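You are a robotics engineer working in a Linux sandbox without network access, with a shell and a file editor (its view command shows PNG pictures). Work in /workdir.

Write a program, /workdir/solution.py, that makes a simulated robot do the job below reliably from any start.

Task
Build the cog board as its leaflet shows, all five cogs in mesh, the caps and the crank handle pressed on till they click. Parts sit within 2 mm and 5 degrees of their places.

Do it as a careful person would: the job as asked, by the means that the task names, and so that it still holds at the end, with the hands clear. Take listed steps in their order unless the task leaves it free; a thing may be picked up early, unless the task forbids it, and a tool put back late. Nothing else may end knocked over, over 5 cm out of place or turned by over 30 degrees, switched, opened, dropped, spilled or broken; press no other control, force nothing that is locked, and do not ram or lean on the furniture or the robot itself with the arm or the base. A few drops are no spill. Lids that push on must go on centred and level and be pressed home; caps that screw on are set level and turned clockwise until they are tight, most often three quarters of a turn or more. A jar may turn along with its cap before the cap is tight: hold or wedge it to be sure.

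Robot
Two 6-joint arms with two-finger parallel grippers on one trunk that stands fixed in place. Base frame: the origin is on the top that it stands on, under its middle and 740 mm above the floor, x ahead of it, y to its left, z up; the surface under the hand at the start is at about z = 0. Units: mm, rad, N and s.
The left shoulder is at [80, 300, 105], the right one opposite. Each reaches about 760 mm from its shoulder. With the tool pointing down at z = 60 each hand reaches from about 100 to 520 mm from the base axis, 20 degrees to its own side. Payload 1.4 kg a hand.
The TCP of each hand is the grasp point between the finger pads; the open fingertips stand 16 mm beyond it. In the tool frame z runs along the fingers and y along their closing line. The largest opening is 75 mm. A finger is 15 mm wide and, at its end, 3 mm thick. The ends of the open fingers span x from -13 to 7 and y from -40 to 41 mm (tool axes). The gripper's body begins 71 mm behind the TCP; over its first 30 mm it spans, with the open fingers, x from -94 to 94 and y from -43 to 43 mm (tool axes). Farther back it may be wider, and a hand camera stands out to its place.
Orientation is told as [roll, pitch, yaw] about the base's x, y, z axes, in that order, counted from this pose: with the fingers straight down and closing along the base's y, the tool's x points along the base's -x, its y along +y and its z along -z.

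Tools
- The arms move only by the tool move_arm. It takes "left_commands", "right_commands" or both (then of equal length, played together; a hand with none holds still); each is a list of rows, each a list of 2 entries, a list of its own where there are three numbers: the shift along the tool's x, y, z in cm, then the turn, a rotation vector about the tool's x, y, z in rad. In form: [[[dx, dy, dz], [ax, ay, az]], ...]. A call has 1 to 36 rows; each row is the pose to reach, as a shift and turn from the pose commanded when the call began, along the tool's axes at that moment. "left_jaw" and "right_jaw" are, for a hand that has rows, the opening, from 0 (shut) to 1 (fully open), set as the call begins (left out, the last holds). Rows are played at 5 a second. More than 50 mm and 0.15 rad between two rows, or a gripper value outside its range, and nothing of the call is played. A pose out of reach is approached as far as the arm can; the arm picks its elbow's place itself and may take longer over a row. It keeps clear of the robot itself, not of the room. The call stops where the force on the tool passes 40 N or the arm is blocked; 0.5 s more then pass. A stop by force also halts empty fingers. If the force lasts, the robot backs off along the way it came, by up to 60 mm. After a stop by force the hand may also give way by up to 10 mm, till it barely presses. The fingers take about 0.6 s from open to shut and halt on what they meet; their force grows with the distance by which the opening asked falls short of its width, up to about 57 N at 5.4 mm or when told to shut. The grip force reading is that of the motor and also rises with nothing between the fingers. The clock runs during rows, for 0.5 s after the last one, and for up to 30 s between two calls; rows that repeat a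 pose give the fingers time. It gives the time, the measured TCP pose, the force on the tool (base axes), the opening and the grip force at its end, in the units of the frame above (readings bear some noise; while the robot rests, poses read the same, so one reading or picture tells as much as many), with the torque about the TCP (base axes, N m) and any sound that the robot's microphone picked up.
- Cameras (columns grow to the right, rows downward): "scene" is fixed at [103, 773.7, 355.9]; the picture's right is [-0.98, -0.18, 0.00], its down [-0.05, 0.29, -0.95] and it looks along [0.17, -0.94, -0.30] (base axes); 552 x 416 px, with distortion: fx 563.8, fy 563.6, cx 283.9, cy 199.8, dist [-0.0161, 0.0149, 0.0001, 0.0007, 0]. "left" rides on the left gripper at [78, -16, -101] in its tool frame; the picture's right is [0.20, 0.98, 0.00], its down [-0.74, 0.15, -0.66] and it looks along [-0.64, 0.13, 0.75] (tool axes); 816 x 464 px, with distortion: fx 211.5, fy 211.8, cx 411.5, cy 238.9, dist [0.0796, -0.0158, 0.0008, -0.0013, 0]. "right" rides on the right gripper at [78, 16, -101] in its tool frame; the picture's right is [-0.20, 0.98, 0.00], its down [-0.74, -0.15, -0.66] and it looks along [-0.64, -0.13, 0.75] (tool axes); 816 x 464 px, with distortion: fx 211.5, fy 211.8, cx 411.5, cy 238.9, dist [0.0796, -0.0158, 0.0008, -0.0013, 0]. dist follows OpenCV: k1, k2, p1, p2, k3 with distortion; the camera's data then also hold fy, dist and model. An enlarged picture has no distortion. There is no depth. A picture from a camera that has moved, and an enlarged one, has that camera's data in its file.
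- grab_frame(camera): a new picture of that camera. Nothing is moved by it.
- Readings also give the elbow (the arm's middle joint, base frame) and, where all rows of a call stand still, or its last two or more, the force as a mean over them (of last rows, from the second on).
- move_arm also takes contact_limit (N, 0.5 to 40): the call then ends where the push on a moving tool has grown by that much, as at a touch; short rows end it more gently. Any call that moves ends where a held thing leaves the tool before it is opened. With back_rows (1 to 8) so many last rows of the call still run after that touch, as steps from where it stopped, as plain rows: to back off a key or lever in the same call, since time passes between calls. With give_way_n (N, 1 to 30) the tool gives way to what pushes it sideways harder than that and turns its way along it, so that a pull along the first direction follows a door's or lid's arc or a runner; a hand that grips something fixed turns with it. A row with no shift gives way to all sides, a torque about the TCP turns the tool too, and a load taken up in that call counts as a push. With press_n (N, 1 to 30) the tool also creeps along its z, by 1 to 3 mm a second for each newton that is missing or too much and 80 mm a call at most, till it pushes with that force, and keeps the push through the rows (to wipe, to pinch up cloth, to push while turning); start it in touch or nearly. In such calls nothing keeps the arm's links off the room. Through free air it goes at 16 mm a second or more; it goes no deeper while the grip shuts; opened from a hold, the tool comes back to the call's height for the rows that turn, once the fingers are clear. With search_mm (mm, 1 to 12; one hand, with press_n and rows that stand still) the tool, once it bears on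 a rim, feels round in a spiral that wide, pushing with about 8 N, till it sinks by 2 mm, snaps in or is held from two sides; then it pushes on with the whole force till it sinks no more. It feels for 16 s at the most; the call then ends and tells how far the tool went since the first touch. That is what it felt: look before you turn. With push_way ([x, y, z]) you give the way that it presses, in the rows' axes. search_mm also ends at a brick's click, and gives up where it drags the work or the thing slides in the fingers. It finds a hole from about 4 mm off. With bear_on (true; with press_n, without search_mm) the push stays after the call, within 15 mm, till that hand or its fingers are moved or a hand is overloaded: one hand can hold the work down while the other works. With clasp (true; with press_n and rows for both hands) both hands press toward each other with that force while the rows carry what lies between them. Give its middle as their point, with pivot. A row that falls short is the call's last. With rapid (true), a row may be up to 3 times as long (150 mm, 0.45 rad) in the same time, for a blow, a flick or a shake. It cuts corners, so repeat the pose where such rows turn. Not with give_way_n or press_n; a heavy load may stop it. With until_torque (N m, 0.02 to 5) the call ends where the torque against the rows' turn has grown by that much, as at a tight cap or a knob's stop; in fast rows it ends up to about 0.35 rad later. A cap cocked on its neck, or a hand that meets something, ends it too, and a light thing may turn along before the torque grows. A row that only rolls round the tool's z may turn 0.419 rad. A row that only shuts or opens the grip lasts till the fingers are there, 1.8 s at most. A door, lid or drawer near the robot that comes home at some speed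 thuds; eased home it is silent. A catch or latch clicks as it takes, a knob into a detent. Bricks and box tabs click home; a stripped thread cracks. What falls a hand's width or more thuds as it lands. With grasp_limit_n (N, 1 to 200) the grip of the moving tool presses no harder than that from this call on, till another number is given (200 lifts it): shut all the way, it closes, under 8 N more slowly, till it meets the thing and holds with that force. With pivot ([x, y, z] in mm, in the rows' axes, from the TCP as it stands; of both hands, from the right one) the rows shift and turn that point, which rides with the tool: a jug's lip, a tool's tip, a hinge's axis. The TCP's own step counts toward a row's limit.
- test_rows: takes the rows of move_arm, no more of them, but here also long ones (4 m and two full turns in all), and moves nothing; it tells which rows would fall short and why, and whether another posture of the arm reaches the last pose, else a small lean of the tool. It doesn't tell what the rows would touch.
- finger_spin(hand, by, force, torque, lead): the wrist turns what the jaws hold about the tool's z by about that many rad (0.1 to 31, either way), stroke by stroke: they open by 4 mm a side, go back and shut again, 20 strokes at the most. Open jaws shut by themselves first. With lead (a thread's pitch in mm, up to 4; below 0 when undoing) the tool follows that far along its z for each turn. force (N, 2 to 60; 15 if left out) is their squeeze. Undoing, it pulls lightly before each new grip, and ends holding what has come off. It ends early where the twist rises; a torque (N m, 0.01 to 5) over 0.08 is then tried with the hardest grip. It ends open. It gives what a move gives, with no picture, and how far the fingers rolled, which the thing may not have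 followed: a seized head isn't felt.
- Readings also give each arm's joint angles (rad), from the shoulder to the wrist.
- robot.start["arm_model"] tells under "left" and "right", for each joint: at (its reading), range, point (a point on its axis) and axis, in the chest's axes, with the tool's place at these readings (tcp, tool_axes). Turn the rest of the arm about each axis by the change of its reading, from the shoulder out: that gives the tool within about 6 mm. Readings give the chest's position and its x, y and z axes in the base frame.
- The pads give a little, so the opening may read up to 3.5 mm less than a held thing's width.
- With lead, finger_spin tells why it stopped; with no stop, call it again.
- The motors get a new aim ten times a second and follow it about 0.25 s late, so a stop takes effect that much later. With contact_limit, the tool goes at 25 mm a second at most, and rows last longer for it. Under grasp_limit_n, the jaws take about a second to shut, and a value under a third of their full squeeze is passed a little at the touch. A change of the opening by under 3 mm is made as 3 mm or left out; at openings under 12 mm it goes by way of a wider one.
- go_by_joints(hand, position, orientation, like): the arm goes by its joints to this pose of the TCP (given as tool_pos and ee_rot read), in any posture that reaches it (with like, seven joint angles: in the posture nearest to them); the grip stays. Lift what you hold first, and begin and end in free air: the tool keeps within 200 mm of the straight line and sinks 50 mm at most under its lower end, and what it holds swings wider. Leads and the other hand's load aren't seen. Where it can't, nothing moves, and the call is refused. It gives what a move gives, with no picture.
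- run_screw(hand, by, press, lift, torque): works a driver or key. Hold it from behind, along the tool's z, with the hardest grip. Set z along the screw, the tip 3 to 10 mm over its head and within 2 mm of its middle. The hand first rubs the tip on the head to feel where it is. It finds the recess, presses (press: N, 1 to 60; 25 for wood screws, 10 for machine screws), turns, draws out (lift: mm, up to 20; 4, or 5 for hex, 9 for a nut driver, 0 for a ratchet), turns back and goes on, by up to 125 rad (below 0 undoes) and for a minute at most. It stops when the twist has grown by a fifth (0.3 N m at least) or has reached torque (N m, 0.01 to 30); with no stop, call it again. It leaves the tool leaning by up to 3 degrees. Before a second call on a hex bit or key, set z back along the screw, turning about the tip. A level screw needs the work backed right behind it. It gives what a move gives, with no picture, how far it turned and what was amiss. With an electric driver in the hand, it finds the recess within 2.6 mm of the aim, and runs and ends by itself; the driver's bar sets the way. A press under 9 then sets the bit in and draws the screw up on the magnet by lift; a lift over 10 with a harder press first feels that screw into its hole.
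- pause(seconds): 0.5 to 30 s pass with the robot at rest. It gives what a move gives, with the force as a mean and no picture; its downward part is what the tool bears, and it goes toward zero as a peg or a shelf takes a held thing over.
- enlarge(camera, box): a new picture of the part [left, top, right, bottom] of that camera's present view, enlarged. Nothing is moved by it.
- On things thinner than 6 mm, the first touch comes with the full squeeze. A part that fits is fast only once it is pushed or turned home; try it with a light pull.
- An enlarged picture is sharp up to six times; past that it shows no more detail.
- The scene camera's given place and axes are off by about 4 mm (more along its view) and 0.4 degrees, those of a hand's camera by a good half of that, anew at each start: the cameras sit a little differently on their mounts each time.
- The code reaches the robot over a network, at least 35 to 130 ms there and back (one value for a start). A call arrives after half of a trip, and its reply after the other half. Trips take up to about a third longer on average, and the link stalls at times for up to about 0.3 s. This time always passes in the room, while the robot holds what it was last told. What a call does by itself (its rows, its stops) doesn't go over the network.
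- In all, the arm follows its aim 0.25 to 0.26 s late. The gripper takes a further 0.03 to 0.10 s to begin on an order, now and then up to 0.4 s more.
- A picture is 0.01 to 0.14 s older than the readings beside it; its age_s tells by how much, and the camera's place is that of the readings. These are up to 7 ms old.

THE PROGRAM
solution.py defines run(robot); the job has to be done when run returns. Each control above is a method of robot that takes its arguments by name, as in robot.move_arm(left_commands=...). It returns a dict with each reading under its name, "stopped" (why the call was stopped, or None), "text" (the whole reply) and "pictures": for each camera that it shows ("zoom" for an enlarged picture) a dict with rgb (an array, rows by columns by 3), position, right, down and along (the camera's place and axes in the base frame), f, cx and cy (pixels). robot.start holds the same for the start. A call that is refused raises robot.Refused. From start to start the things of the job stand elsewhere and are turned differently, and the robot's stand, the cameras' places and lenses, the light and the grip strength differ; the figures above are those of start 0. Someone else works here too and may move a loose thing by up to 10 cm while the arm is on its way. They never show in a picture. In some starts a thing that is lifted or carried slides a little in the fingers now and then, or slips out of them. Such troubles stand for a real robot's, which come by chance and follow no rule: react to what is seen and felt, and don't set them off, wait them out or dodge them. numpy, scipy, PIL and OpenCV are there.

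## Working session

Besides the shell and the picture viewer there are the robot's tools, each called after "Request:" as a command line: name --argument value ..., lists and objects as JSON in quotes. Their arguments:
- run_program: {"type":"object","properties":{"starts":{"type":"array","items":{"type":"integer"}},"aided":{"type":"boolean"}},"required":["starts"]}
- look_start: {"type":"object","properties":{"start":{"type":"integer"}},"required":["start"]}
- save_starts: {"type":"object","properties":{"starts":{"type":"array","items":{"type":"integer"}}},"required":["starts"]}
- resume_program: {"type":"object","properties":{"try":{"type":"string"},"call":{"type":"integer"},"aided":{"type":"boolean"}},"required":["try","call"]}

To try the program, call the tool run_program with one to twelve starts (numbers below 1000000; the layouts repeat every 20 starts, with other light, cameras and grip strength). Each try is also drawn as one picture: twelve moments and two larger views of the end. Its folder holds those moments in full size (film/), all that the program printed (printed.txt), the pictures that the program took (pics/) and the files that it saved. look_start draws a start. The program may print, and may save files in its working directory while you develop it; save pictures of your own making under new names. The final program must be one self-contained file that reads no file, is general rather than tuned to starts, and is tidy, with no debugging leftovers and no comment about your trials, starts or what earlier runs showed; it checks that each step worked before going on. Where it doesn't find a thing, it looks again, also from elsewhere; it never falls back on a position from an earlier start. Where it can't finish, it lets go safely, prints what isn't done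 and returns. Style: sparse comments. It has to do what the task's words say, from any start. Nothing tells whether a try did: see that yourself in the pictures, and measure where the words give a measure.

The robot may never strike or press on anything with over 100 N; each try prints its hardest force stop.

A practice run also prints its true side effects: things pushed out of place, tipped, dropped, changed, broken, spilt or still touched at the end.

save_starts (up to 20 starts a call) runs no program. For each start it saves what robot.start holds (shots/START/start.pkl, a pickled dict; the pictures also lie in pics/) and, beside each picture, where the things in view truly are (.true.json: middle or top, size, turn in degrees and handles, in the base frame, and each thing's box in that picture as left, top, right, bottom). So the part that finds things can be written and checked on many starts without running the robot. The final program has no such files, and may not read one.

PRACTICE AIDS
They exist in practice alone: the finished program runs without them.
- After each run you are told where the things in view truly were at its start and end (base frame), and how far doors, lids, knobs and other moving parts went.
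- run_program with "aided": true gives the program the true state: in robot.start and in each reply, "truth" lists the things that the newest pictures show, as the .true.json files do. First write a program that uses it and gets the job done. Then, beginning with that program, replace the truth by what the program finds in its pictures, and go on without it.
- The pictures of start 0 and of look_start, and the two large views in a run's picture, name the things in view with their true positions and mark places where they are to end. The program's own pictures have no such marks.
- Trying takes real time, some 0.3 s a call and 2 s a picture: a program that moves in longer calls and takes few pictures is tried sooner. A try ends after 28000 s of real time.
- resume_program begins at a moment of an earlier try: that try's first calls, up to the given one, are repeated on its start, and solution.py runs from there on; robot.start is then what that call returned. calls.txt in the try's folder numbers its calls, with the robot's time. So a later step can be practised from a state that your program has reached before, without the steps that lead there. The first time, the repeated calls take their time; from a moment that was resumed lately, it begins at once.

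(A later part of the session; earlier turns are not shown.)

```bash
cd /workdir; ls; wc -l src/*.py; cat dev/build.sh; cat dev/ed.py; cat dev/test.json
```

```text
__pycache__
dev
pics
runs
shots
solution.py
src
start0
  134 src/a_geom.py
  475 src/b_vision.py
  334 src/c_arm.py
  306 src/d_eyes.py
  611 src/e_job.py
   97 src/z_debug.py
 1957 total
#!/bin/bash
cd /workdir
if [ "$1" = final ]; then cat src/[a-y]_*.py | grep -v '#dbg$' > solution.py; else cat src/[a-z]_*.py > solution.py; fi
python3 -m py_compile solution.py && wc -l solution.py
def sub(f,a,b,n=1):
    f='/workdir/src/'+{'a':'a_geom','b':'b_vision','c':'c_arm','d':'d_eyes','e':'e_job','z':'z_debug'}[f]+'.py'
    s=open(f).read(); assert a in s,(f,a); assert n==0 or s.count(a)==1,('many',a); open(f,'w').write(s.replace(a,b))
def between_(f,a,b,new):
    f='/workdir/src/'+{'a':'a_geom','b':'b_vision','c':'c_arm','d':'d_eyes','e':'e_job','z':'z_debug'}[f]+'.py'
    s=open(f).read(); assert s.count(a)==1,('count',s.count(a),a); i=s.index(a); j=s.index(b,i+len(a)) if b else len(s); open(f,'w').write(s[:i]+new+s[j:])
{"100": {"drop": {"1": [0.0, 65, 0, 0], "5": [0.0, 55, 0, 0], "10": [0.0, 75, 0, 0]}, "weak": ["6", "10"]}, "101": {"drop": {"6": [0.0, 90, 1.1, 0], "10": [0.0, 100, 0.8, 0]}, "blind": {"2": 1}}, "102": {"drop": {"2": [0.35, 115, 0, 0], "8": [0.3, 110, 1.1, 1.57], "10": [0.3, 120, 0.8, -1.57]}}, "103": {"drop": {"3": [0.6, 115, 0, 0], "7": [0.8, 110, 0.3, 0]}, "weak": ["9"]}, "104": {"drop": {"4": [0.75, 115, 0, 0], "9": [0.2, 110, 1.2, -1.0], "10": [0.6, 125, 0.3, 0]}}, "105": {"drop": {"0": [0.55, 115, 0, 0], "5": [0.3, 100, 1.2, 0.7]}, "blind": {"3": 3}}, "106": {"twist": {"0": 0.2, "1": 0.39, "2": 0.22, "3": -0.31, "4": 0.26}}, "107": {"twist": {"0": -0.3, "1": -0.25, "2": 0.15, "3": 0.2, "4":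 -0.17}}, "108": {"twist": {"0": 0.2, "1": 0.39, "2": 0.22, "3": -0.31, "4": 0.26}, "cock": {"0": [0.08, 0], "2": [0.12, 0], "4": [-0.12, 0.05]}}, "109": {"twist": {"0": -0.3, "1": -0.39, "3": 0.31, "4": 0.26}, "cock": {"1": [0.1, 0.1], "3": [-0.16, 0], "4": [0, 0.15]}}, "110": {"twist": {"0": -0.3, "2": 0.22, "3": 0.31, "4": 0.26}, "cock": {"0": [0.2, 0], "2": [0.25, 0], "3": [-0.25, 0], "4": [0.22, 0]}}, "121": {"drop": {"6": [0.0, 90, 1.1, 0], "10": [0.0, 100, 0.8, 0]}}, "122": {"drop": {"8": [0.0, 85, 1.1, 1.57], "10": [0.0, 100, 0.8, -1.57]}}, "123": {"drop": {"5": [0.0, 85, 1.1, -1.0], "10": [0.0, 95, 0.9, 3.1]}}, "128": {"drop": {"9": [0.0, 85, 1.1, 0.5], "10": [0.0, 95, 0.9, 1.0]}}}
```

```bash
cd /workdir; cat src/a_geom.py; cat src/c_arm.py
```

```text
"""Builds the cog board: five cogs in mesh, five caps and the crank handle."""
import cv2
import numpy as np
from scipy.spatial import ConvexHull
from scipy.spatial.transform import Rotation

PI = np.pi
DOWN = np.diag([-1.0, 1.0, -1.0])
PADS = np.array([0.0, 0.0, 9.0])
norm = np.linalg.norm


# ---------------------------------------------------------------- poses

def rot(v):
    return cv2.Rodrigues(np.array(v, float))[0]


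def pose(p=(0, 0, 0), R=None):
    T = np.eye(4)
    T[:3, 3] = p
    if R is not None:
        T[:3, :3] = R
    return T


def spin(yaw, p=(0, 0, 0)):
    return pose(p, rot([0, 0, yaw]))


def inv(T):
    return pose(-T[:3, :3].T @ T[:3, 3], T[:3, :3].T)


def apply(T, X):
    return np.asarray(X, float) @ T[:3, :3].T + T[:3, 3]


def nudge(T, d):
    return pose(T[:3, 3] + d[:3], rot(d[3:]) @ T[:3, :3])


def between(A, B):
    """The shift and turn d with nudge(A, d) == B."""
    turn = Rotation.from_matrix(B[:3, :3] @ A[:3, :3].T).as_rotvec()
    return np.r_[B[:3, 3] - A[:3, 3], turn]


def raised(T, h):
    return pose([0, 0, h]) @ T


def apart(A, B):
    return norm(A[:2, 3] - B[:2, 3])


def bearing(v):
    return np.arctan2(v[1], v[0])


def heading(T):
    return bearing(T[:, 0])


def lean(T):
    return np.arccos(np.clip(T[2, 2], -1, 1))


def wrap(a, period=2 * PI):
    return (a + period / 2) % period - period / 2


def slant(tool, part):
    """The angle between the fingers and a part's axis."""
    return np.arccos(np.clip(-tool[:3, 2] @ part[:3, 2], -1, 1))


def squared(grasp):
    """A part's pose in the tool once the pads have centred and squared it."""
    axis = grasp[:3, 2]
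    R = rot(np.cross(axis, axis * [1, 0, 1]) / norm(axis[::2]))
    T = pose(PADS, R) @ pose(-PADS) @ grasp
    T[1, 3] = 0
    return T


def tool_pose(p, yaw, tilt=0.0):
    """Fingers down at p; a positive tilt points them away from the camera."""
    return pose(p, rot([0, 0, yaw]) @ rot([0, -tilt, 0]) @ DOWN)


# ---------------------------------------------------------------- arm geometry

LINKS = [([0, 0, 0], 2), ([19.5, 0, 0], 1), ([0, 0, 264], 1),
         ([-59.9, 0, 245.35], 1), ([-0.26, 0, 73.7], 0), ([0, 0, 0], 2)]
FLANGE = pose([-44.05, 0, -166.4], DOWN)
LOW = np.array([-2.5, -1.5, 0.08, -1.5, -1.5, -2.02])
HIGH = np.array([2.5, 2.0, 3.0, 1.5, 1.5, 2.02])


def forward(base, q, frames=False):
    T, chain = pose(base), []
    for j, (shift, axis) in enumerate(LINKS):
        turn = rot(np.eye(3)[axis] * q[j])
        T = T @ pose(shift, rot([0, -PI, 0]) @ turn if j == 4 else turn)
        chain.append(T)
    T = T @ FLANGE
    return (T, chain) if frames else T


def jacobian(base, q):
    T, chain = forward(base, q, True)
    axes = np.array([F[:3, link[1]] for F, link in zip(chain, LINKS)])
    arms = T[:3, 3] - np.array([F[:3, 3] for F in chain])
    return np.vstack([np.cross(axes, arms).T, axes.T])


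def inverse(base, T):
    """Joint angles for a tool pose (elbow up), or None out of reach."""
    W = T @ inv(FLANGE)
    x, y, z = W[:3, 3] - base
    swing = np.arctan2(y, x)
    R = rot([0, 0, -swing]) @ W[:3, :3]
    pitch = np.arctan2(R[0, 2], R[2, 2])
    x, _, z = np.array([np.hypot(x, y) - 19.5, 0, z]) + rot([0, pitch, 0]) @ LINKS[4][0]
    upper, fore = 264.0, np.hypot(59.9, 245.35)
    cosine = (x * x + z * z - upper ** 2 - fore ** 2) / (2 * upper * fore)
    if abs(cosine) > 0.995:
        return None
    bend = np.arccos(cosine)
    shoulder = np.arctan2(x, z) - np.arctan2(fore * np.sin(bend), upper + fore * cosine)
    elbow = bend + np.arctan2(59.9, 245.35)
    return np.array([swing, shoulder, elbow, wrap(pitch + PI - shoulder - elbow),
                     -np.arcsin(R[1, 2]), np.arctan2(R[1, 0], R[1, 1])])


# ---------------------------------------------------------------- arms

STIFFNESS = np.array([80, 80, 80, 10, 10, 10]) * 1e3
FRICTION = np.array([5, 17, 13, 12, 9, 11]) * 1e-3
BACKLASH = np.array([2.6, 1.2, 0.4, 0.9, 1.6, 1.5]) * 1e-3
STICK = np.array([3, 5, 3.5, 3, 3, 3.5]) * 1e-3
LOW_LIFT = 68.0
SUBSETS = [np.flatnonzero([n >> j & 1 for j in range(6)]) for n in range(1, 64)]

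# Errors of an arm's readings: joint offsets, sag, tool, base, and what is left at the present pose.
ERROR_MEAN = np.r_[np.zeros(6), -0.01, -0.003, -0.025, -0.03, np.zeros(17)]
ERROR_SPREAD = np.r_[[0.04] * 6, 0.01, 0.01, 0.015, 0.015, [1.5] * 3, [0.01] * 3, [40.0] * 3, 0.005, 0.005,
                     [0.5] * 3, [0.002] * 3]
DRIFT = slice(21, 27)


class Setback(Exception):
    """A step did not work and has to be taken up again."""


class Arm:
    """Drives one arm joint by joint, making up for friction."""

    def __init__(self, robot, side):
        self.robot, self.side = robot, side
        self.sign = 1 if side == "left" else -1
        self.base = np.array([60.0, 300.0 * self.sign, 105.0])
        self.error = ERROR_MEAN.copy()
        self.lag = np.array([FRICTION, FRICTION])
        self.slack = np.zeros(6)
        self.q = self.aim = self.mate = None
        self.snapped = self.synced = False
        self.read(robot.start)
        picture = robot.start["pictures"][side]
        self.mount = self.told_mount = inv(self.reading) @ camera_pose(picture)
        self.mount_doubt = np.diag([2.0] * 3 + [0.004] * 3) ** 2
        self.gain = white_balance(picture)
        self.looked_from = self.reading
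        self.load = self.grasp = None
        self.doubts = 0

    def read(self, reply):
        a = np.array(reply[self.side + "_joint angles"])
        R = Rotation.from_euler("xyz", reply[self.side + "_ee_rot"]).as_matrix() @ DOWN
        self.width, self.text = reply[self.side + "_width"], reply["text"]
        self.weight = -reply[self.side + "_ft_force"][2]
        self.snapped |= "snap" in self.text or "click" in self.text
        self.force = np.array(reply[self.side + "_ft_force"])  #dbg
        if reply.get("stopped"):
            self.synced = self.mate.synced = False
        self.arrive(pose(reply[self.side + "_tool_pos"], R),
                    np.r_[-self.sign * a[0], a[1], a[3], a[4], self.sign * (a[5] - PI / 2), self.sign * a[6]])

    def arrive(self, reading, rough):
        q = inverse(self.base, reading)
        q = rough if q is None else q
        if self.q is not None:
            self.slack = np.clip(self.slack + q - self.q, -BACKLASH, BACKLASH)
        self.q, self.reading = q, reading

    def model(self, q, error=None):
        """Where the tool truly is at these joint angles."""
        e = self.error if error is None else error
        T, J = forward(self.base, q), jacobian(self.base, q)
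        weight = (J[2] + np.cross(J[3:].T, T[:3, :3] @ [-40, 0, -120])[:, 2]) / 300
        T = forward(self.base, q + e[:6] + np.r_[0, e[6:10], 0] * weight) @ nudge(np.eye(4), e[10:16])
        stand = pose(self.base + e[16:19], rot([e[19], e[20], 0])) @ pose(-self.base)
        return nudge(stand @ T, e[DRIFT])

    @property
    def joints(self):
        return self.q - self.slack

    @property
    def tool(self):
        return self.model(self.joints)

    @property
    def held(self):
        return self.tool @ self.grasp

    @property
    def camera(self):
        return self.tool @ self.mount

    def solve(self, T):
        q = self.joints
        for _ in range(3):
            q = inverse(self.base, forward(self.base, q) @ inv(self.model(q)) @ T)
            if q is None:
                return None
        return q if (q > LOW).all() and (q < HIGH).all() else None

    def sync(self):
        """Makes the commanded pose a known one."""
        q = np.clip(self.q, LOW, HIGH)
        T = forward(self.base, q)
        angles = Rotation.from_matrix(T[:3, :3] @ DOWN).as_euler("xyz")
        self.read(self.robot.go_by_joints(hand=self.side, position=T[:3, 3].tolist(), orientation=angles.tolist()))
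        self.aim, self.synced = q, True

    def rows(self, poses):
        start = inv(forward(self.base, self.aim))
        return [[((start @ T)[:3, 3] / 10).tolist(), between(np.eye(4), start @ T)[3:].tolist()] for T in poses]

    def play(self, aims, jaw=None):
        steps = [self.aim]
        for aim in aims:
            d = between(forward(self.base, steps[-1]), forward(self.base, aim))
            n = int(max(norm(d[:3]) / 45, norm(d[3:]) / 0.14)) + 1
            steps += list(np.linspace(steps[-1], aim, n + 1)[1:])
        for k in range(1, len(steps), 36):
            part = steps[k:k + 36]
            order = {self.side + "_commands": self.rows([forward(self.base, q) for q in part])}
            if jaw is not None:
                order[self.side + "_jaw"] = min(jaw / 75, 1.0)
            reply = self.robot.move_arm(**order)
            self.aim = part[-1]
            self.read(reply)
            trace(self, reply, part)  #dbg
            if reply["stopped"] or "out of reach" in self.text:
                self.aim, self.synced = self.q, False
                raise Setback("the %s arm was stopped: %s" % (self.side, reply["stopped"] or "out of reach"))

    def back_off(self):
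        up = self.reading[2, :3] * np.clip(120 - self.reading[2, 3], 0, 70) / 10
        rows = [[(up * k / 4).tolist(), [0, 0, 0]] for k in range(1, 5)]
        self.read(self.robot.move_arm(**{self.side + "_commands": rows}))
        self.sync()

    def can_reach(self, T, spare):
        """Whether the tool can come down to T, and `spare` nearer to the base, without meeting the robot."""
        inward = (self.base - T[:3, 3]) * [1, 1, 0]
        if norm(inward) > 230:
            return True
        q = self.solve(pose(inward * spare / norm(inward)) @ T)
        if q is None:
            return False
        rows = self.rows([forward(self.base, posture) for posture in self.climb(q, T[2, 3] + 80)[::-1]])
        return "short" not in self.robot.test_rows(**{self.side + "_commands": rows})["text"]

    def ahead(self, way):
        return np.where(way > 0, self.lag[0], -self.lag[1]) * (way != 0)

    def follow(self, path, jaw=None, free=True):
        """Runs through joint angles, each joint led by its friction."""
        way, mark, turned, aims = np.zeros(6), self.joints, self.q, []
        for q in path:
            moves = np.abs(q - mark) > 0.003
            new = np.where(moves, np.sign(q - mark), way)
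            turned, way, mark = np.where(new != way, mark, turned), new, np.where(moves, q, mark)
            aims.append(q + self.ahead(way) + np.where(way == 0, self.slack, way * BACKLASH))
        self.play(aims + aims[-1:], jaw)
        moved = (self.q - turned) * way > 0.012
        self.slack = np.where(moved, way * BACKLASH, self.slack)
        if not free:
            return
        lag = self.aim - self.q
        if (np.abs(lag) > FRICTION + 0.045).any():
            raise Setback("the %s arm fell short of its aim" % self.side)
        for j in np.flatnonzero(moved & (lag * way > 0)):
            self.lag[int(way[j] < 0), j] += 0.25 * (abs(lag[j]) - self.lag[int(way[j] < 0), j])

    def path(self, q0, q1, step):
        """Joint angles along a straight line, bent out where it comes near the arm's base."""
        a, b = (forward(self.base, q)[:3, 3] - self.base for q in (q0, q1))
        nearest = min(norm(a[:2]), norm(b[:2]), 240)
        n = int(max(norm(b - a) / step, np.abs(q1 - q0).max() / 0.13)) + 1
        out = []
        for s in np.arange(1, n + 1) / n:
            plain, p = q0 + (q1 - q0) * s, a + (b - a) * s
            p[:2] *= max(nearest / norm(p[:2]), 1)
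            T = forward(self.base, plain)
            swing = bearing(p) - bearing(T[:3, 3] - self.base)
            q = inverse(self.base, pose(self.base + p, rot([0, 0, swing]) @ T[:3, :3]))
            out.append(plain if q is None else np.clip(q, LOW, HIGH))
        return out

    def above(self, q, height):
        """The posture over q with the tool at least that high, kept away from the edges of the reach."""
        T = self.model(q)
        if T[2, 3] >= height:
            return q
        out = (T[:3, 3] - self.base) * [1, 1, 0]
        r = norm(out)
        least = np.clip(150 - r, 0, 1.5 * max(height - LOW_LIFT, 0))
        for shift in least + np.sign(250 - r) * np.array([0, 10, 20, 35, 50, 70]):
            for tilt in (0, 0.1, 0.25, 0.45):
                change = np.r_[out * shift, np.cross(out, [0, 0, tilt])] / r
                found = self.solve(nudge(raised(T, height - T[2, 3]), change))
                if found is not None:
                    return found
        raise Setback("the %s arm cannot rise here" % self.side)

    def climb(self, q, height):
        return [q, self.above(q, min(height, LOW_LIFT)), self.above(q, height)]

    def goal(self, T):
        q = self.solve(T)
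        if q is None:
            raise Setback("out of the %s arm's reach" % self.side)
        return q

    def line(self, T):
        self.follow(self.path(self.joints, self.goal(T), 15))

    def creep(self, T):
        """Moves slowly toward T, as far as it goes freely."""
        self.follow(self.path(self.joints, self.goal(T), 4), free=False)

    def travel(self, T, height, jaw=None):
        """Up to a safe height, over, and down to T."""
        end = self.goal(T)
        stops = self.climb(self.joints, height) + self.climb(end, height)[::-1]
        path = []
        for q0, q1, step in zip(stops, stops[1:], (12, 20, 35, 20, 6)):
            if np.abs(q1 - q0).max() > 0.002:
                path += self.path(q0, q1, step) + [q1]
        self.follow(path or [end], jaw)

    def grip(self, width):
        self.play([self.q] * 4, width)

    def holds(self, kind):
        return -4.5 < self.width - kind.width < 1.5

    def settle(self, goal, point, tolerance, later=()):
        """Inches single joints till a point of the tool is where it would be at goal.

        Joints in `later` are left alone and counted as if they were there already.
        """
        later = list(later)
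        target = forward(self.base, goal) @ pose(point)
        J = jacobian(self.base, goal)
        J[:3] += np.cross(J[3:].T, target[:3, 3] - forward(self.base, goal)[:3, 3]).T
        J /= np.array(tolerance)[:, None]
        scatter = ((J * STICK) ** 2).sum(0)
        last = np.zeros(6)
        for attempt in range(12):
            off = goal - self.joints
            off[later] = 0
            miss = J @ off
            if miss @ miss < 1.5 + 0.25 * attempt:
                break
            options = []
            for subset in SUBSETS:
                if not set(subset) & set(later):
                    move = np.zeros(6)
                    move[subset] = np.linalg.lstsq(J[:, subset], miss, rcond=None)[0]
                    options.append((((miss - J @ move) ** 2).sum() + 0.3 * scatter[subset].sum(), move))
            move = min(options, key=lambda option: option[0])[1]
            way = np.sign(move)
            lead = self.ahead(way) * np.clip(0.6 + 25 * np.abs(move), 0, 1)
            lead = np.where(way == last, way * np.maximum(way * lead, way * (self.aim - self.q)), lead)
            self.play([self.q + lead + np.where(way == last, 0.7, 1) * move])
            last = way

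    def dip(self, goal):
        """Sinks by the shoulder joint alone, so that the other joints stay as they were settled."""
        for extra in (0.003, 0.009, 0.015, 0.021):
            left = goal[1] - self.joints[1]
            if left < 0.002:
                return
            self.play([self.q + np.eye(6)[1] * ((left + extra) * share + self.lag[0, 1])
                       for share in (0.3, 0.6, 1, 1)])
            note("dipped", "%.1f" % ((goal[1] - self.joints[1]) * 1000), self.force)  #dbg

    def push(self, force):
        """Leans straight down with this force, as far as the joints' springs allow."""
        offset = jacobian(self.base, self.q).T @ [0, 0, -force, 0, 0, 0] / STIFFNESS
        sunk = norm((forward(self.base, self.q + offset) - self.reading)[:3, 3])
        aim = self.q + offset * min(135 / sunk, 1)
        self.play([(self.aim + aim) / 2, aim, aim])


class Tracker:
    """Kalman filter over both arms' errors and the board's pose."""

    def __init__(self, arms):
        n = len(ERROR_MEAN)
        self.arms, self.board = arms, None
        self.slots = {arm: np.arange(k * n, (k + 1) * n) for k, arm in enumerate(arms)}
        self.P = np.diag(np.r_[np.tile(ERROR_SPREAD, 2), np.ones(6)] ** 2)
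        for arm in arms:
            self.anchor(arm)

    def anchor(self, arm):
        """Ties the model down: where an arm rests at first, its tool is about where it is read."""
        k, here = np.ix_(self.slots[arm], self.slots[arm]), arm.tool[:3, 3]
        H = np.array([arm.model(arm.q, arm.error + 1e-4 * d)[:3, 3] - here for d in np.eye(len(arm.error))]).T / 1e-4
        gain = self.P[k] @ H.T @ np.linalg.inv(H @ self.P[k] @ H.T + 4.0 ** 2 * np.eye(3))
        arm.error += gain @ (arm.reading[:3, 3] - here)
        self.P[k] -= gain @ H @ self.P[k]

    def loosen_board(self, shift, turn):
        self.P[-6:, -6:] += np.diag([shift, shift, 0, 0, 0, turn]) ** 2

    def reset_board(self, T):
        self.board = spin(heading(T), [T[0, 3], T[1, 3], 0])
        self.P[-6:], self.P[:, -6:] = 0, 0
        self.P[-6:, -6:] = np.diag([25, 25, 0.1, 0.0005, 0.0005, 0.15]) ** 2

    def arm_moved(self, arm):
        d = between(arm.looked_from, arm.reading)
        keep = np.exp(-(norm(d[:3]) + 150 * norm(d[3:]) + 3) / 80)
        arm.looked_from = arm.reading
        arm.error[DRIFT] *= keep
        k = self.slots[arm][DRIFT]
        self.P[k] *= keep
        self.P[:, k] *= keep
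        self.P[k, k] += (1 - keep ** 2) * ERROR_SPREAD[DRIFT] ** 2

    def predict(self, arm, joints):
        """The board in the camera's frame, its sensitivity to the state, and its covariance."""
        def seen(d):
            return inv(arm.model(joints, arm.error + d[:-6]) @ arm.mount) @ nudge(self.board, d[-6:])

        k = np.r_[self.slots[arm], -6:0]
        T = seen(np.zeros(len(k)))
        H = np.zeros((6, len(self.P)))
        H[:, k] = np.array([between(T, seen(1e-4 * d)) for d in np.eye(len(k))]).T / 1e-4
        return T, H, H @ self.P @ H.T

    def update(self, arm, joints, H, covariance, fit):
        gain = self.P @ H.T @ np.linalg.inv(covariance)
        for _ in range(4):
            d = gain @ between(inv(arm.model(joints) @ arm.mount) @ self.board, fit.pose)
            self.board = nudge(self.board, d[-6:])
            for each in self.arms:
                each.error += d[self.slots[each]]
        self.P -= gain @ (covariance - fit.covariance) @ gain.T
        self.P = (self.P + self.P.T) / 2
```

```bash
cd /workdir; cat src/e_job.py | head -330
```

```text
# ---------------------------------------------------------------- the job

CLEAR = 88.0
TILTS = (0.0, 0.15, 0.3, 0.42, -0.2, -0.35, -0.5, -0.62)
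LEANS = np.array([0.95, 0.8, 0.62, 0.5, 0.35, 0])
MOST_SLANT, FALLEN = 0.7, 0.14
YAWS = np.arange(24) * PI / 12
STATIONS = (55, 0), (20, 0), (-15, 0)
MORE_STATIONS = (35, -70), (-20, -70), (-60, 0), (-65, -70), (75, 0), (0, 70)
COG_TOLERANCE = [0.7, 0.7, 2, 0.015, 0.015, 0.02]
CAP_TOLERANCE = [0.35, 0.35, 1.5, 0.015, 0.015, 0.1]


def stance(kind, part, yaw, tilt):
    """The tool's pose when it holds a part that has this pose."""
    angle = slant(tool_pose([0, 0, 0], yaw, tilt), part)
    rise = kind.tips + (6.3 * np.cos(angle) + 6.4 * np.sin(angle) if angle < MOST_SLANT else 4)
    return tool_pose(apply(part, [0, 0, rise]), yaw, tilt) @ pose(-PADS)


def graspable(kind, T, part):
    """Whether the pads meet a part's sides squarely when the tool is at T."""
    return abs(T[:3, 1] @ part[:3, 2]) < FALLEN and not (kind.teeth and slant(T, part) > MOST_SLANT)


def hand_points(width):
    """Points over the fingers, half open and shut on the part, the gripper's body and the camera."""
    points = []
    for solid in fingers(width) + fingers(width + 10):
        for upper, lower, n in zip(solid, solid[1:], (2, 5, 8)):
            points += [upper + (lower - upper) * (k + 1) / n for k in range(n)]
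    points.append([(x, y, -71) for x in np.linspace(-94, 94, 13) for y in np.linspace(-43, 43, 7)])
    points.append([(x, y, -85) for x in (85, 105) for y in (-35, 0, 35)])
    return np.vstack(points)


class Job:
    def __init__(self, robot):
        self.robot = robot
        self.arms = [Arm(robot, "left"), Arm(robot, "right")]
        self.arms[0].mate, self.arms[1].mate = self.arms[::-1]
        self.scene = Scene(robot, self.arms)
        self.hands = {kind: hand_points(kind.width) for kind in KINDS}
        self.parked = set()
        self.far = 0.0
        self.troubled, self.tried, self.failed, self.rests = False, [], [], []

    # moving about

    def use(self, arm):
        self.park(arm.mate)
        self.parked.discard(arm)
        if not arm.synced:
            arm.sync()

    def station(self, arm, swing, turn=0):
        """Goes to a high viewpoint near the arm's base, arm and hand turned so many degrees toward the middle."""
        swing, turn = -arm.sign * np.radians([swing, turn])
        p = np.r_[arm.base[:2] + 205 * np.array([np.cos(swing), np.sin(swing)]), 140]
        arm.travel(tool_pose(p, swing + turn), self.height(arm), None if arm.load else 75)

    def park(self, arm):
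        if arm not in self.parked:
            self.station(arm, -35)
            self.parked.add(arm)

    def height(self, arm):
        """Tool height at which the fingers and their load clear everything."""
        return CLEAR + (max(norm(arm.grasp[:3, 3]), TIP) if arm.load else TIP + 5)

    def hover(self, arm, T, jaw=None, over=None):
        """Goes to a safe height above the pose T, or above `over` in its stead."""
        self.use(arm)
        self.tried, height = [(arm, T)], self.height(arm)
        arm.travel(arm.model(arm.above(arm.goal(T if over is None else over), height)), height, jaw)

    # looking round

    def overview(self, arm, swing, turn=0):
        scene = self.scene
        self.use(arm)
        self.station(arm, swing, turn)
        view = scene.wide(arm)
        scene.see_board(arm, [view])
        scene.overviews = scene.overviews[-17:] + [(arm, arm.joints, view, scene.covered(arm, view))]
        if scene.pegs is not None:
            scene.spot_things(*scene.overviews[-1])

    def look_round(self, found, stations, near=-1.0):
        """Takes overviews, the arm nearer to y = near first, till found() holds."""
        for arm in sorted(self.arms, key=lambda arm: abs(arm.base[1] - near)):
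            for station in stations:
                if not found():
                    self.overview(arm, *station)
        return found()

    def face(self, arm, point, turn=0.0):
        """Goes to a middling height with the camera facing a point."""
        way = (point - arm.base) * [1, 1, 0]
        p = arm.base + way * np.clip(norm(way) - 10, 190, 390) / norm(way)
        self.use(arm)
        arm.travel(tool_pose([p[0], p[1], 125], bearing(way) + turn, 0.15), self.height(arm), 75)

    def study_board(self, arm, y, turn):
        """Looks at the board from over a point of its long axis; gives the views, if they show it."""
        scene = self.scene
        self.face(arm, apply(scene.board, [0, y, 0]), turn)
        wide = scene.wide(arm)
        if not scene.see_board(arm, [wide]):
            return []
        views = [wide, scene.zoom(arm, apply(scene.board, [0, y / 2, 30]), 95)]
        return views if scene.see_board(arm, views) else []

    def survey(self):
        scene, shots = self.scene, []
        for arm in self.arms:
            arm.sync()
            self.park(arm)
        for arm in self.arms:
            scene.calibrate(arm, scene.wide(arm))
            arm.grip(30)
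            scene.calibrate(arm, scene.zoom(arm, arm.tool[:3, 3], 32))
            for station in STATIONS:
                self.overview(arm, *station)
        if not self.look_round(lambda: scene.board is not None, MORE_STATIONS):
            raise Setback("the board was not found")
        for turn in (0.3, -0.3):
            for arm in self.arms[::-1]:
                for end in (arm.sign, -arm.sign):
                    for view in self.study_board(arm, -60 * end, turn * end)[1:]:
                        shots.append((view, inv(arm.camera) @ scene.board,
                                      scene.covered(arm, view), scene.blockers(arm)))
            if shots and scene.measure_pegs(shots):
                break
        else:
            raise Setback("the pegs were not found")
        for overview in scene.overviews:
            scene.spot_things(*overview)
        self.look_round(lambda: all(len(scene.best(kind)) == scene.wanted(kind) for kind in KINDS), MORE_STATIONS)
        self.far = max([t.pose[0, 3] for kind in KINDS for t in scene.best(kind)] + [scene.board[0, 3] + 100])
        note("things", " | ".join("%s %.2f %d %d" % (t.kind.colour[:3], t.belief, *t.pose[:2, 3]) for t in scene.things if t.belief > 0.55))  #dbg

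    def choose(self, seat):
        """The loose part for a seat; caps go to the pegs in their order across the table."""
        scene, kind = self.scene, seat.kind
        if not scene.best(kind):
            scene.lost.add(kind)
        for stations in (STATIONS, MORE_STATIONS):
            self.look_round(lambda: scene.best(kind), stations, self.active().base[1])
        things = sorted(scene.best(kind) or scene.best(kind, 0.5), key=lambda t: t.pose[1, 3])
        if not things:
            raise Setback("no %s was found" % kind.name)
        across = [scene.place(s)[1, 3] for s in scene.seats if s.kind is kind and s.pose is None]
        rank = sum(y < scene.place(seat)[1, 3] for y in across)
        return things[round(rank * (len(things) - 1) / max(len(across) - 1, 1))]

    def active(self):
        return min(self.arms, key=lambda arm: (arm.load is None, arm in self.parked))

    # planning

    def obstacles(self, but=None):
        """Upright cylinders (x, y, radius, top) round everything known."""
        scene = self.scene
        parts = [(t.kind, t.pose) for t in scene.things if t is not but and t.belief > 0.72 and scene.wanted(t.kind)]
        parts += [(seat.kind, scene.board @ seat.pose) for seat in scene.filled() if seat is not but]
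        out = [(*apply(T, [x, 0, 0])[:2], r, T[2, 3] + top) for kind, T in parts for x, r, _, top in kind.bulk]
        out += [(*apply(scene.board, np.r_[peg, 0])[:2], 5, STUD_TOP + 3) for peg in scene.pegs]
        return np.array(out + [(0, 0, 55, 600)])

    def overreach(self, arm, kind, T):
        """How far hand and forearm stand out past the work area, where the table is not known to be free."""
        q = inverse(arm.base, T)
        if q is None:
            return np.inf
        wrist = forward(arm.base, q, True)[1][3]
        front = max(apply(T, self.hands[kind])[:, 0].max(), wrist[0, 3] + 45,
                    apply(wrist, [0, 0, 74])[0] + 70 * abs(np.cos(q[0])))
        return max(front - self.far - 60, 0)

    def strain(self, arm, kind, T, part, obstacles, lift):
        """How awkward it is to hold the tool at T, on a part at that pose, and `lift` above; inf if impossible."""
        if norm(T[:2, 3] - arm.mate.base[:2]) < 180:
            return np.inf
        cost = sum(1.5 * np.exp(-np.sum((between(F, T) / [80, 80, 80, 0.4, 0.4, 0.4]) ** 2))
                   for user, F in self.failed if user is arm)
        for h in (lift, 0):
            q = inverse(arm.base, raised(T, h))
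            if q is None:
                return np.inf
            room = np.minimum(q - arm.error[:6] - LOW, HIGH - q + arm.error[:6]).min()
            if room < 0.06 or q[2] < 0.55:
                return np.inf
            cost += 3 * max(0.25 - room, 0) + 1.5 * max(0.95 - q[2], 0)
        points = apply(T, self.hands[kind])
        distance = norm(obstacles[:, :2] - part[:2, 3], axis=1)
        pins = [(*apply(part, [x, 0, 0])[:2], r - 2, part[2, 3] + top - 1) for x, r, _, top in kind.bulk[2:]]
        near = np.vstack([obstacles[(distance > 4) & (distance < 200)], *pins])
        gaps = np.maximum(norm(points[:, None, :2] - near[:, :2], axis=2) - near[:, 2], points[:, 2:] - near[:, 3] + 1)
        local = apply(inv(self.scene.board), points)
        to_board = np.maximum((np.abs(local[:, :2]) - BOARD_HALF).max(1), local[:, 2] - BOARD_TOP + 3)
        gap = min(gaps.min(initial=99), to_board.min(), points[np.abs(self.hands[kind][:, 0]) > 20, 2].min() - 9)
        if gap < 2:
            return np.inf
        over = self.overreach(arm, kind, T)
        if over > 60:
            return np.inf
        bulges = apply(T, [(100, -28 * arm.sign, -68), (-25, 0, -40)]) - arm.base
        crowding = ([70, 135] - np.hypot(norm(bulges[:, :2], axis=1), np.maximum(bulges[:, 2] + 16, 0))).max()
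        return (cost + 0.25 * q[5] ** 2 + 0.25 * max(7 - gap, 0) + over / 12 + max(crowding, 0) / 10
                + 2.5 * lean(T @ pose(R=DOWN)) ** 2 + norm(T[:2, 3] - arm.base[:2]) / 500)

    def grips(self, arm, kind, part, tilt, obstacles, lift, shift=0.0):
        if norm(part[:2, 3] - arm.base[:2]) > 560:
            return np.full(len(YAWS), np.inf)
        poses = [stance(kind, part, yaw + shift, tilt) for yaw in YAWS]
        costs = np.array([self.strain(arm, kind, T, part, obstacles, lift) if graspable(kind, T, part) else np.inf
                          for T in poses])
        return costs + ([12 * slant(T, part) for T in poses] if lean(part) > FALLEN else 3 * max(-tilt, 0))

    def routes(self, thing, seat=None):
        """(cost, arm, yaw, tilt) of the ways to take a thing so that the same grip can put it into a seat."""
        kind, obstacles, fallen = thing.kind, self.obstacles(thing), lean(thing.pose) > FALLEN
        out = []
        for arm in self.arms:
            for tilt in TILTS + ((0.6,) if fallen else ()):
                costs = self.grips(arm, kind, thing.pose, tilt, obstacles, 30)
                if seat and not fallen and np.isfinite(costs).any():
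                    goal = self.scene.place(seat)
                    put = self.grips(arm, kind, goal, tilt, obstacles, seat.lift, heading(goal) - heading(thing.pose))
                    easiest = (np.maximum(put, np.roll(put, 1)) if kind.teeth else put).min()
                    costs = costs + np.minimum(put, easiest + seat.turn_cost)
                out += [(cost, arm, yaw, tilt) for cost, yaw in zip(costs, YAWS) if np.isfinite(cost)]
        return sorted(out, key=lambda route: route[0])

    def first_route(self, thing, routes, goal=None):
        """The best route that keeps clear of the robot itself, with room to spare if there is any."""
        for spare in (14, 8):
            for route in routes:
                _, arm, yaw, tilt = route
                T = stance(thing.kind, thing.pose, yaw, tilt)
                if arm.can_reach(T, spare) and (goal is None or arm.can_reach(goal @ inv(thing.pose) @ T, spare + 4)):
                    return route
        return None

    def easiest(self, arm, options, lift):
        """The best of some (cost, pose) options for the load, with the arm's strain added."""
        obstacles = self.obstacles()
        costs = [cost + self.strain(arm, arm.load, T @ inv(arm.grasp), T, obstacles, lift) for cost, T in options]
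        for k in np.argsort(costs):
            if np.isinf(costs[k]) or arm.can_reach(options[k][1] @ inv(arm.grasp), 8):
                return costs[k], options[k][1]
        return np.inf, options[0][1]

    def best_turn(self, arm, seat):
        """The cost and pose of the load in its seat, turned so that it goes there most easily."""
        goal, n = self.scene.place(seat), seat.kind.teeth or 36
        options = [(seat.turn_cost * (k > 0), goal @ spin(2 * PI * k / n)) for k in range(n)]
        return self.easiest(arm, options, seat.lift)

    def best_rest(self, arm, p, seat):
        """The cost and pose of the load left on the ground at p: standing, or else lying with its top to the arm."""
        kind, out, options = arm.load, (p - arm.base)[:2] / norm((p - arm.base)[:2]), []
        for tilt in set(np.clip(np.arctan2(-arm.grasp[0, 2], -arm.grasp[2, 2]), -LEANS, LEANS)):
            low = pose(R=(tool_pose(p, 0, tilt) @ arm.grasp)[:3, :3])
            low = raised(low, -apply(low, kind.mesh.points)[:, 2].min())
            for T in (spin(yaw, p) @ low for yaw in YAWS):
                cost = 25 * lean(T) if kind.stands(T) else 25 + 8 * abs(T[2, 2]) + 5 * T[:2, 2] @ out
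                if seat and seat.exact:
                    cost += abs(wrap(heading(T) - heading(self.scene.place(seat))))
                options.append((cost, T))
        return self.easiest(arm, options, 30)

    def free_spot(self, arm, seat):
        """A pose on bare ground for the load, from where some arm can take it on to the seat."""
        scene, kind, obstacles = self.scene, arm.load, self.obstacles()
        spots = np.mgrid[90:420:20, -280:281:20, 2:3].reshape(3, -1).T.astype(float)
        room = kind.radius + 22
        ok = (norm(spots[:, None, :2] - obstacles[:, :2], axis=2) - obstacles[:, 2]).min(1) > room + 8
        ok &= (np.abs(apply(inv(scene.board), spots)[:, :2]) - BOARD_HALF).max(1) > room
        disc = np.vstack([ring(r, 0, n=40) for r in np.linspace(2, kind.radius + 12, 14)])
        bare = np.zeros(len(spots), bool)
        for looker, joints, view, covered in scene.overviews:
            u = view.pixels(apply(inv(looker.model(joints) @ looker.mount), spots[:, None] + disc))
            smooth = view.slope(0.8) < 0.045
            bare |= (view.inside(u, 2) & (pick(view.valid & (1 - covered) & smooth, u) > 0)).all(1)
        spots, bare = spots[ok], bare[ok]
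        own, other = (np.abs(norm(spots[:, :2] - user.base[:2], axis=1) - 310) for user in (arm, arm.mate))
        options = []
        for k in {k for off in (own, np.maximum(own, other)) for k in np.argsort(off + 1000 * ~bare)[:36:3]}:
            cost, T = self.best_rest(arm, spots[k], seat)
            cost += 10 * (not bare[k]) + 2 * sum(apart(T, used) < 40 for used in self.rests)
            if seat and np.isfinite(cost):
                onward = self.routes(Thing(kind, kind.at_rest(T), 0), seat)
                cost += onward[0][0] if onward else np.inf
            if np.isfinite(cost):
                options.append((cost, T))
        if not options:
            raise Setback("there is no free place for the %s" % kind.name)
        return min(options, key=lambda option: option[0])[1]

    # handling

    def fetch(self, thing, seat):
        """Picks a thing up, if possible with a grip that can also put it into its seat."""
        scene, kind = self.scene, thing.kind
        for _ in range(4):
            before = thing.pose
            direct = [route for route in self.routes(thing, seat) if route[0] < 12]
            route = (seat.exact and self.first_route(thing, direct[:30], scene.place(seat))
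                     or self.first_route(thing, direct) or self.first_route(thing, self.routes(thing)))
            if route:
                _, arm, yaw, tilt = route
                note("route", kind.name, "%.1f" % route[0], arm.side, "%.0f" % np.degrees(yaw), tilt, thing.pose[:3, 3])  #dbg
                steep = stance(kind, before, yaw, min(tilt, 0))
                usable = lean(before) > FALLEN and not self.overreach(arm, kind, steep) and arm.solve(steep) is not None
                self.hover(arm, stance(kind, before, yaw, tilt), kind.width + 14, steep if usable else None)
            elif thing.score <= 1:
                arm = min(self.arms, key=lambda arm: apart(before, pose(arm.base)))
                self.face(arm, before[:3, 3])
            else:
                scene.things.remove(thing)
                raise Setback("the %s is out of reach" % kind.name)
            if not scene.see_thing(arm, thing):
                raise Setback("the %s is not where it was" % kind.name)
            moved = between(before, thing.pose)
            same = norm(moved[:2]) < 12 and lean(inv(before) @ thing.pose) < 0.2
            if route and same and not (seat.exact and abs(moved[5]) > 0.15):
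```

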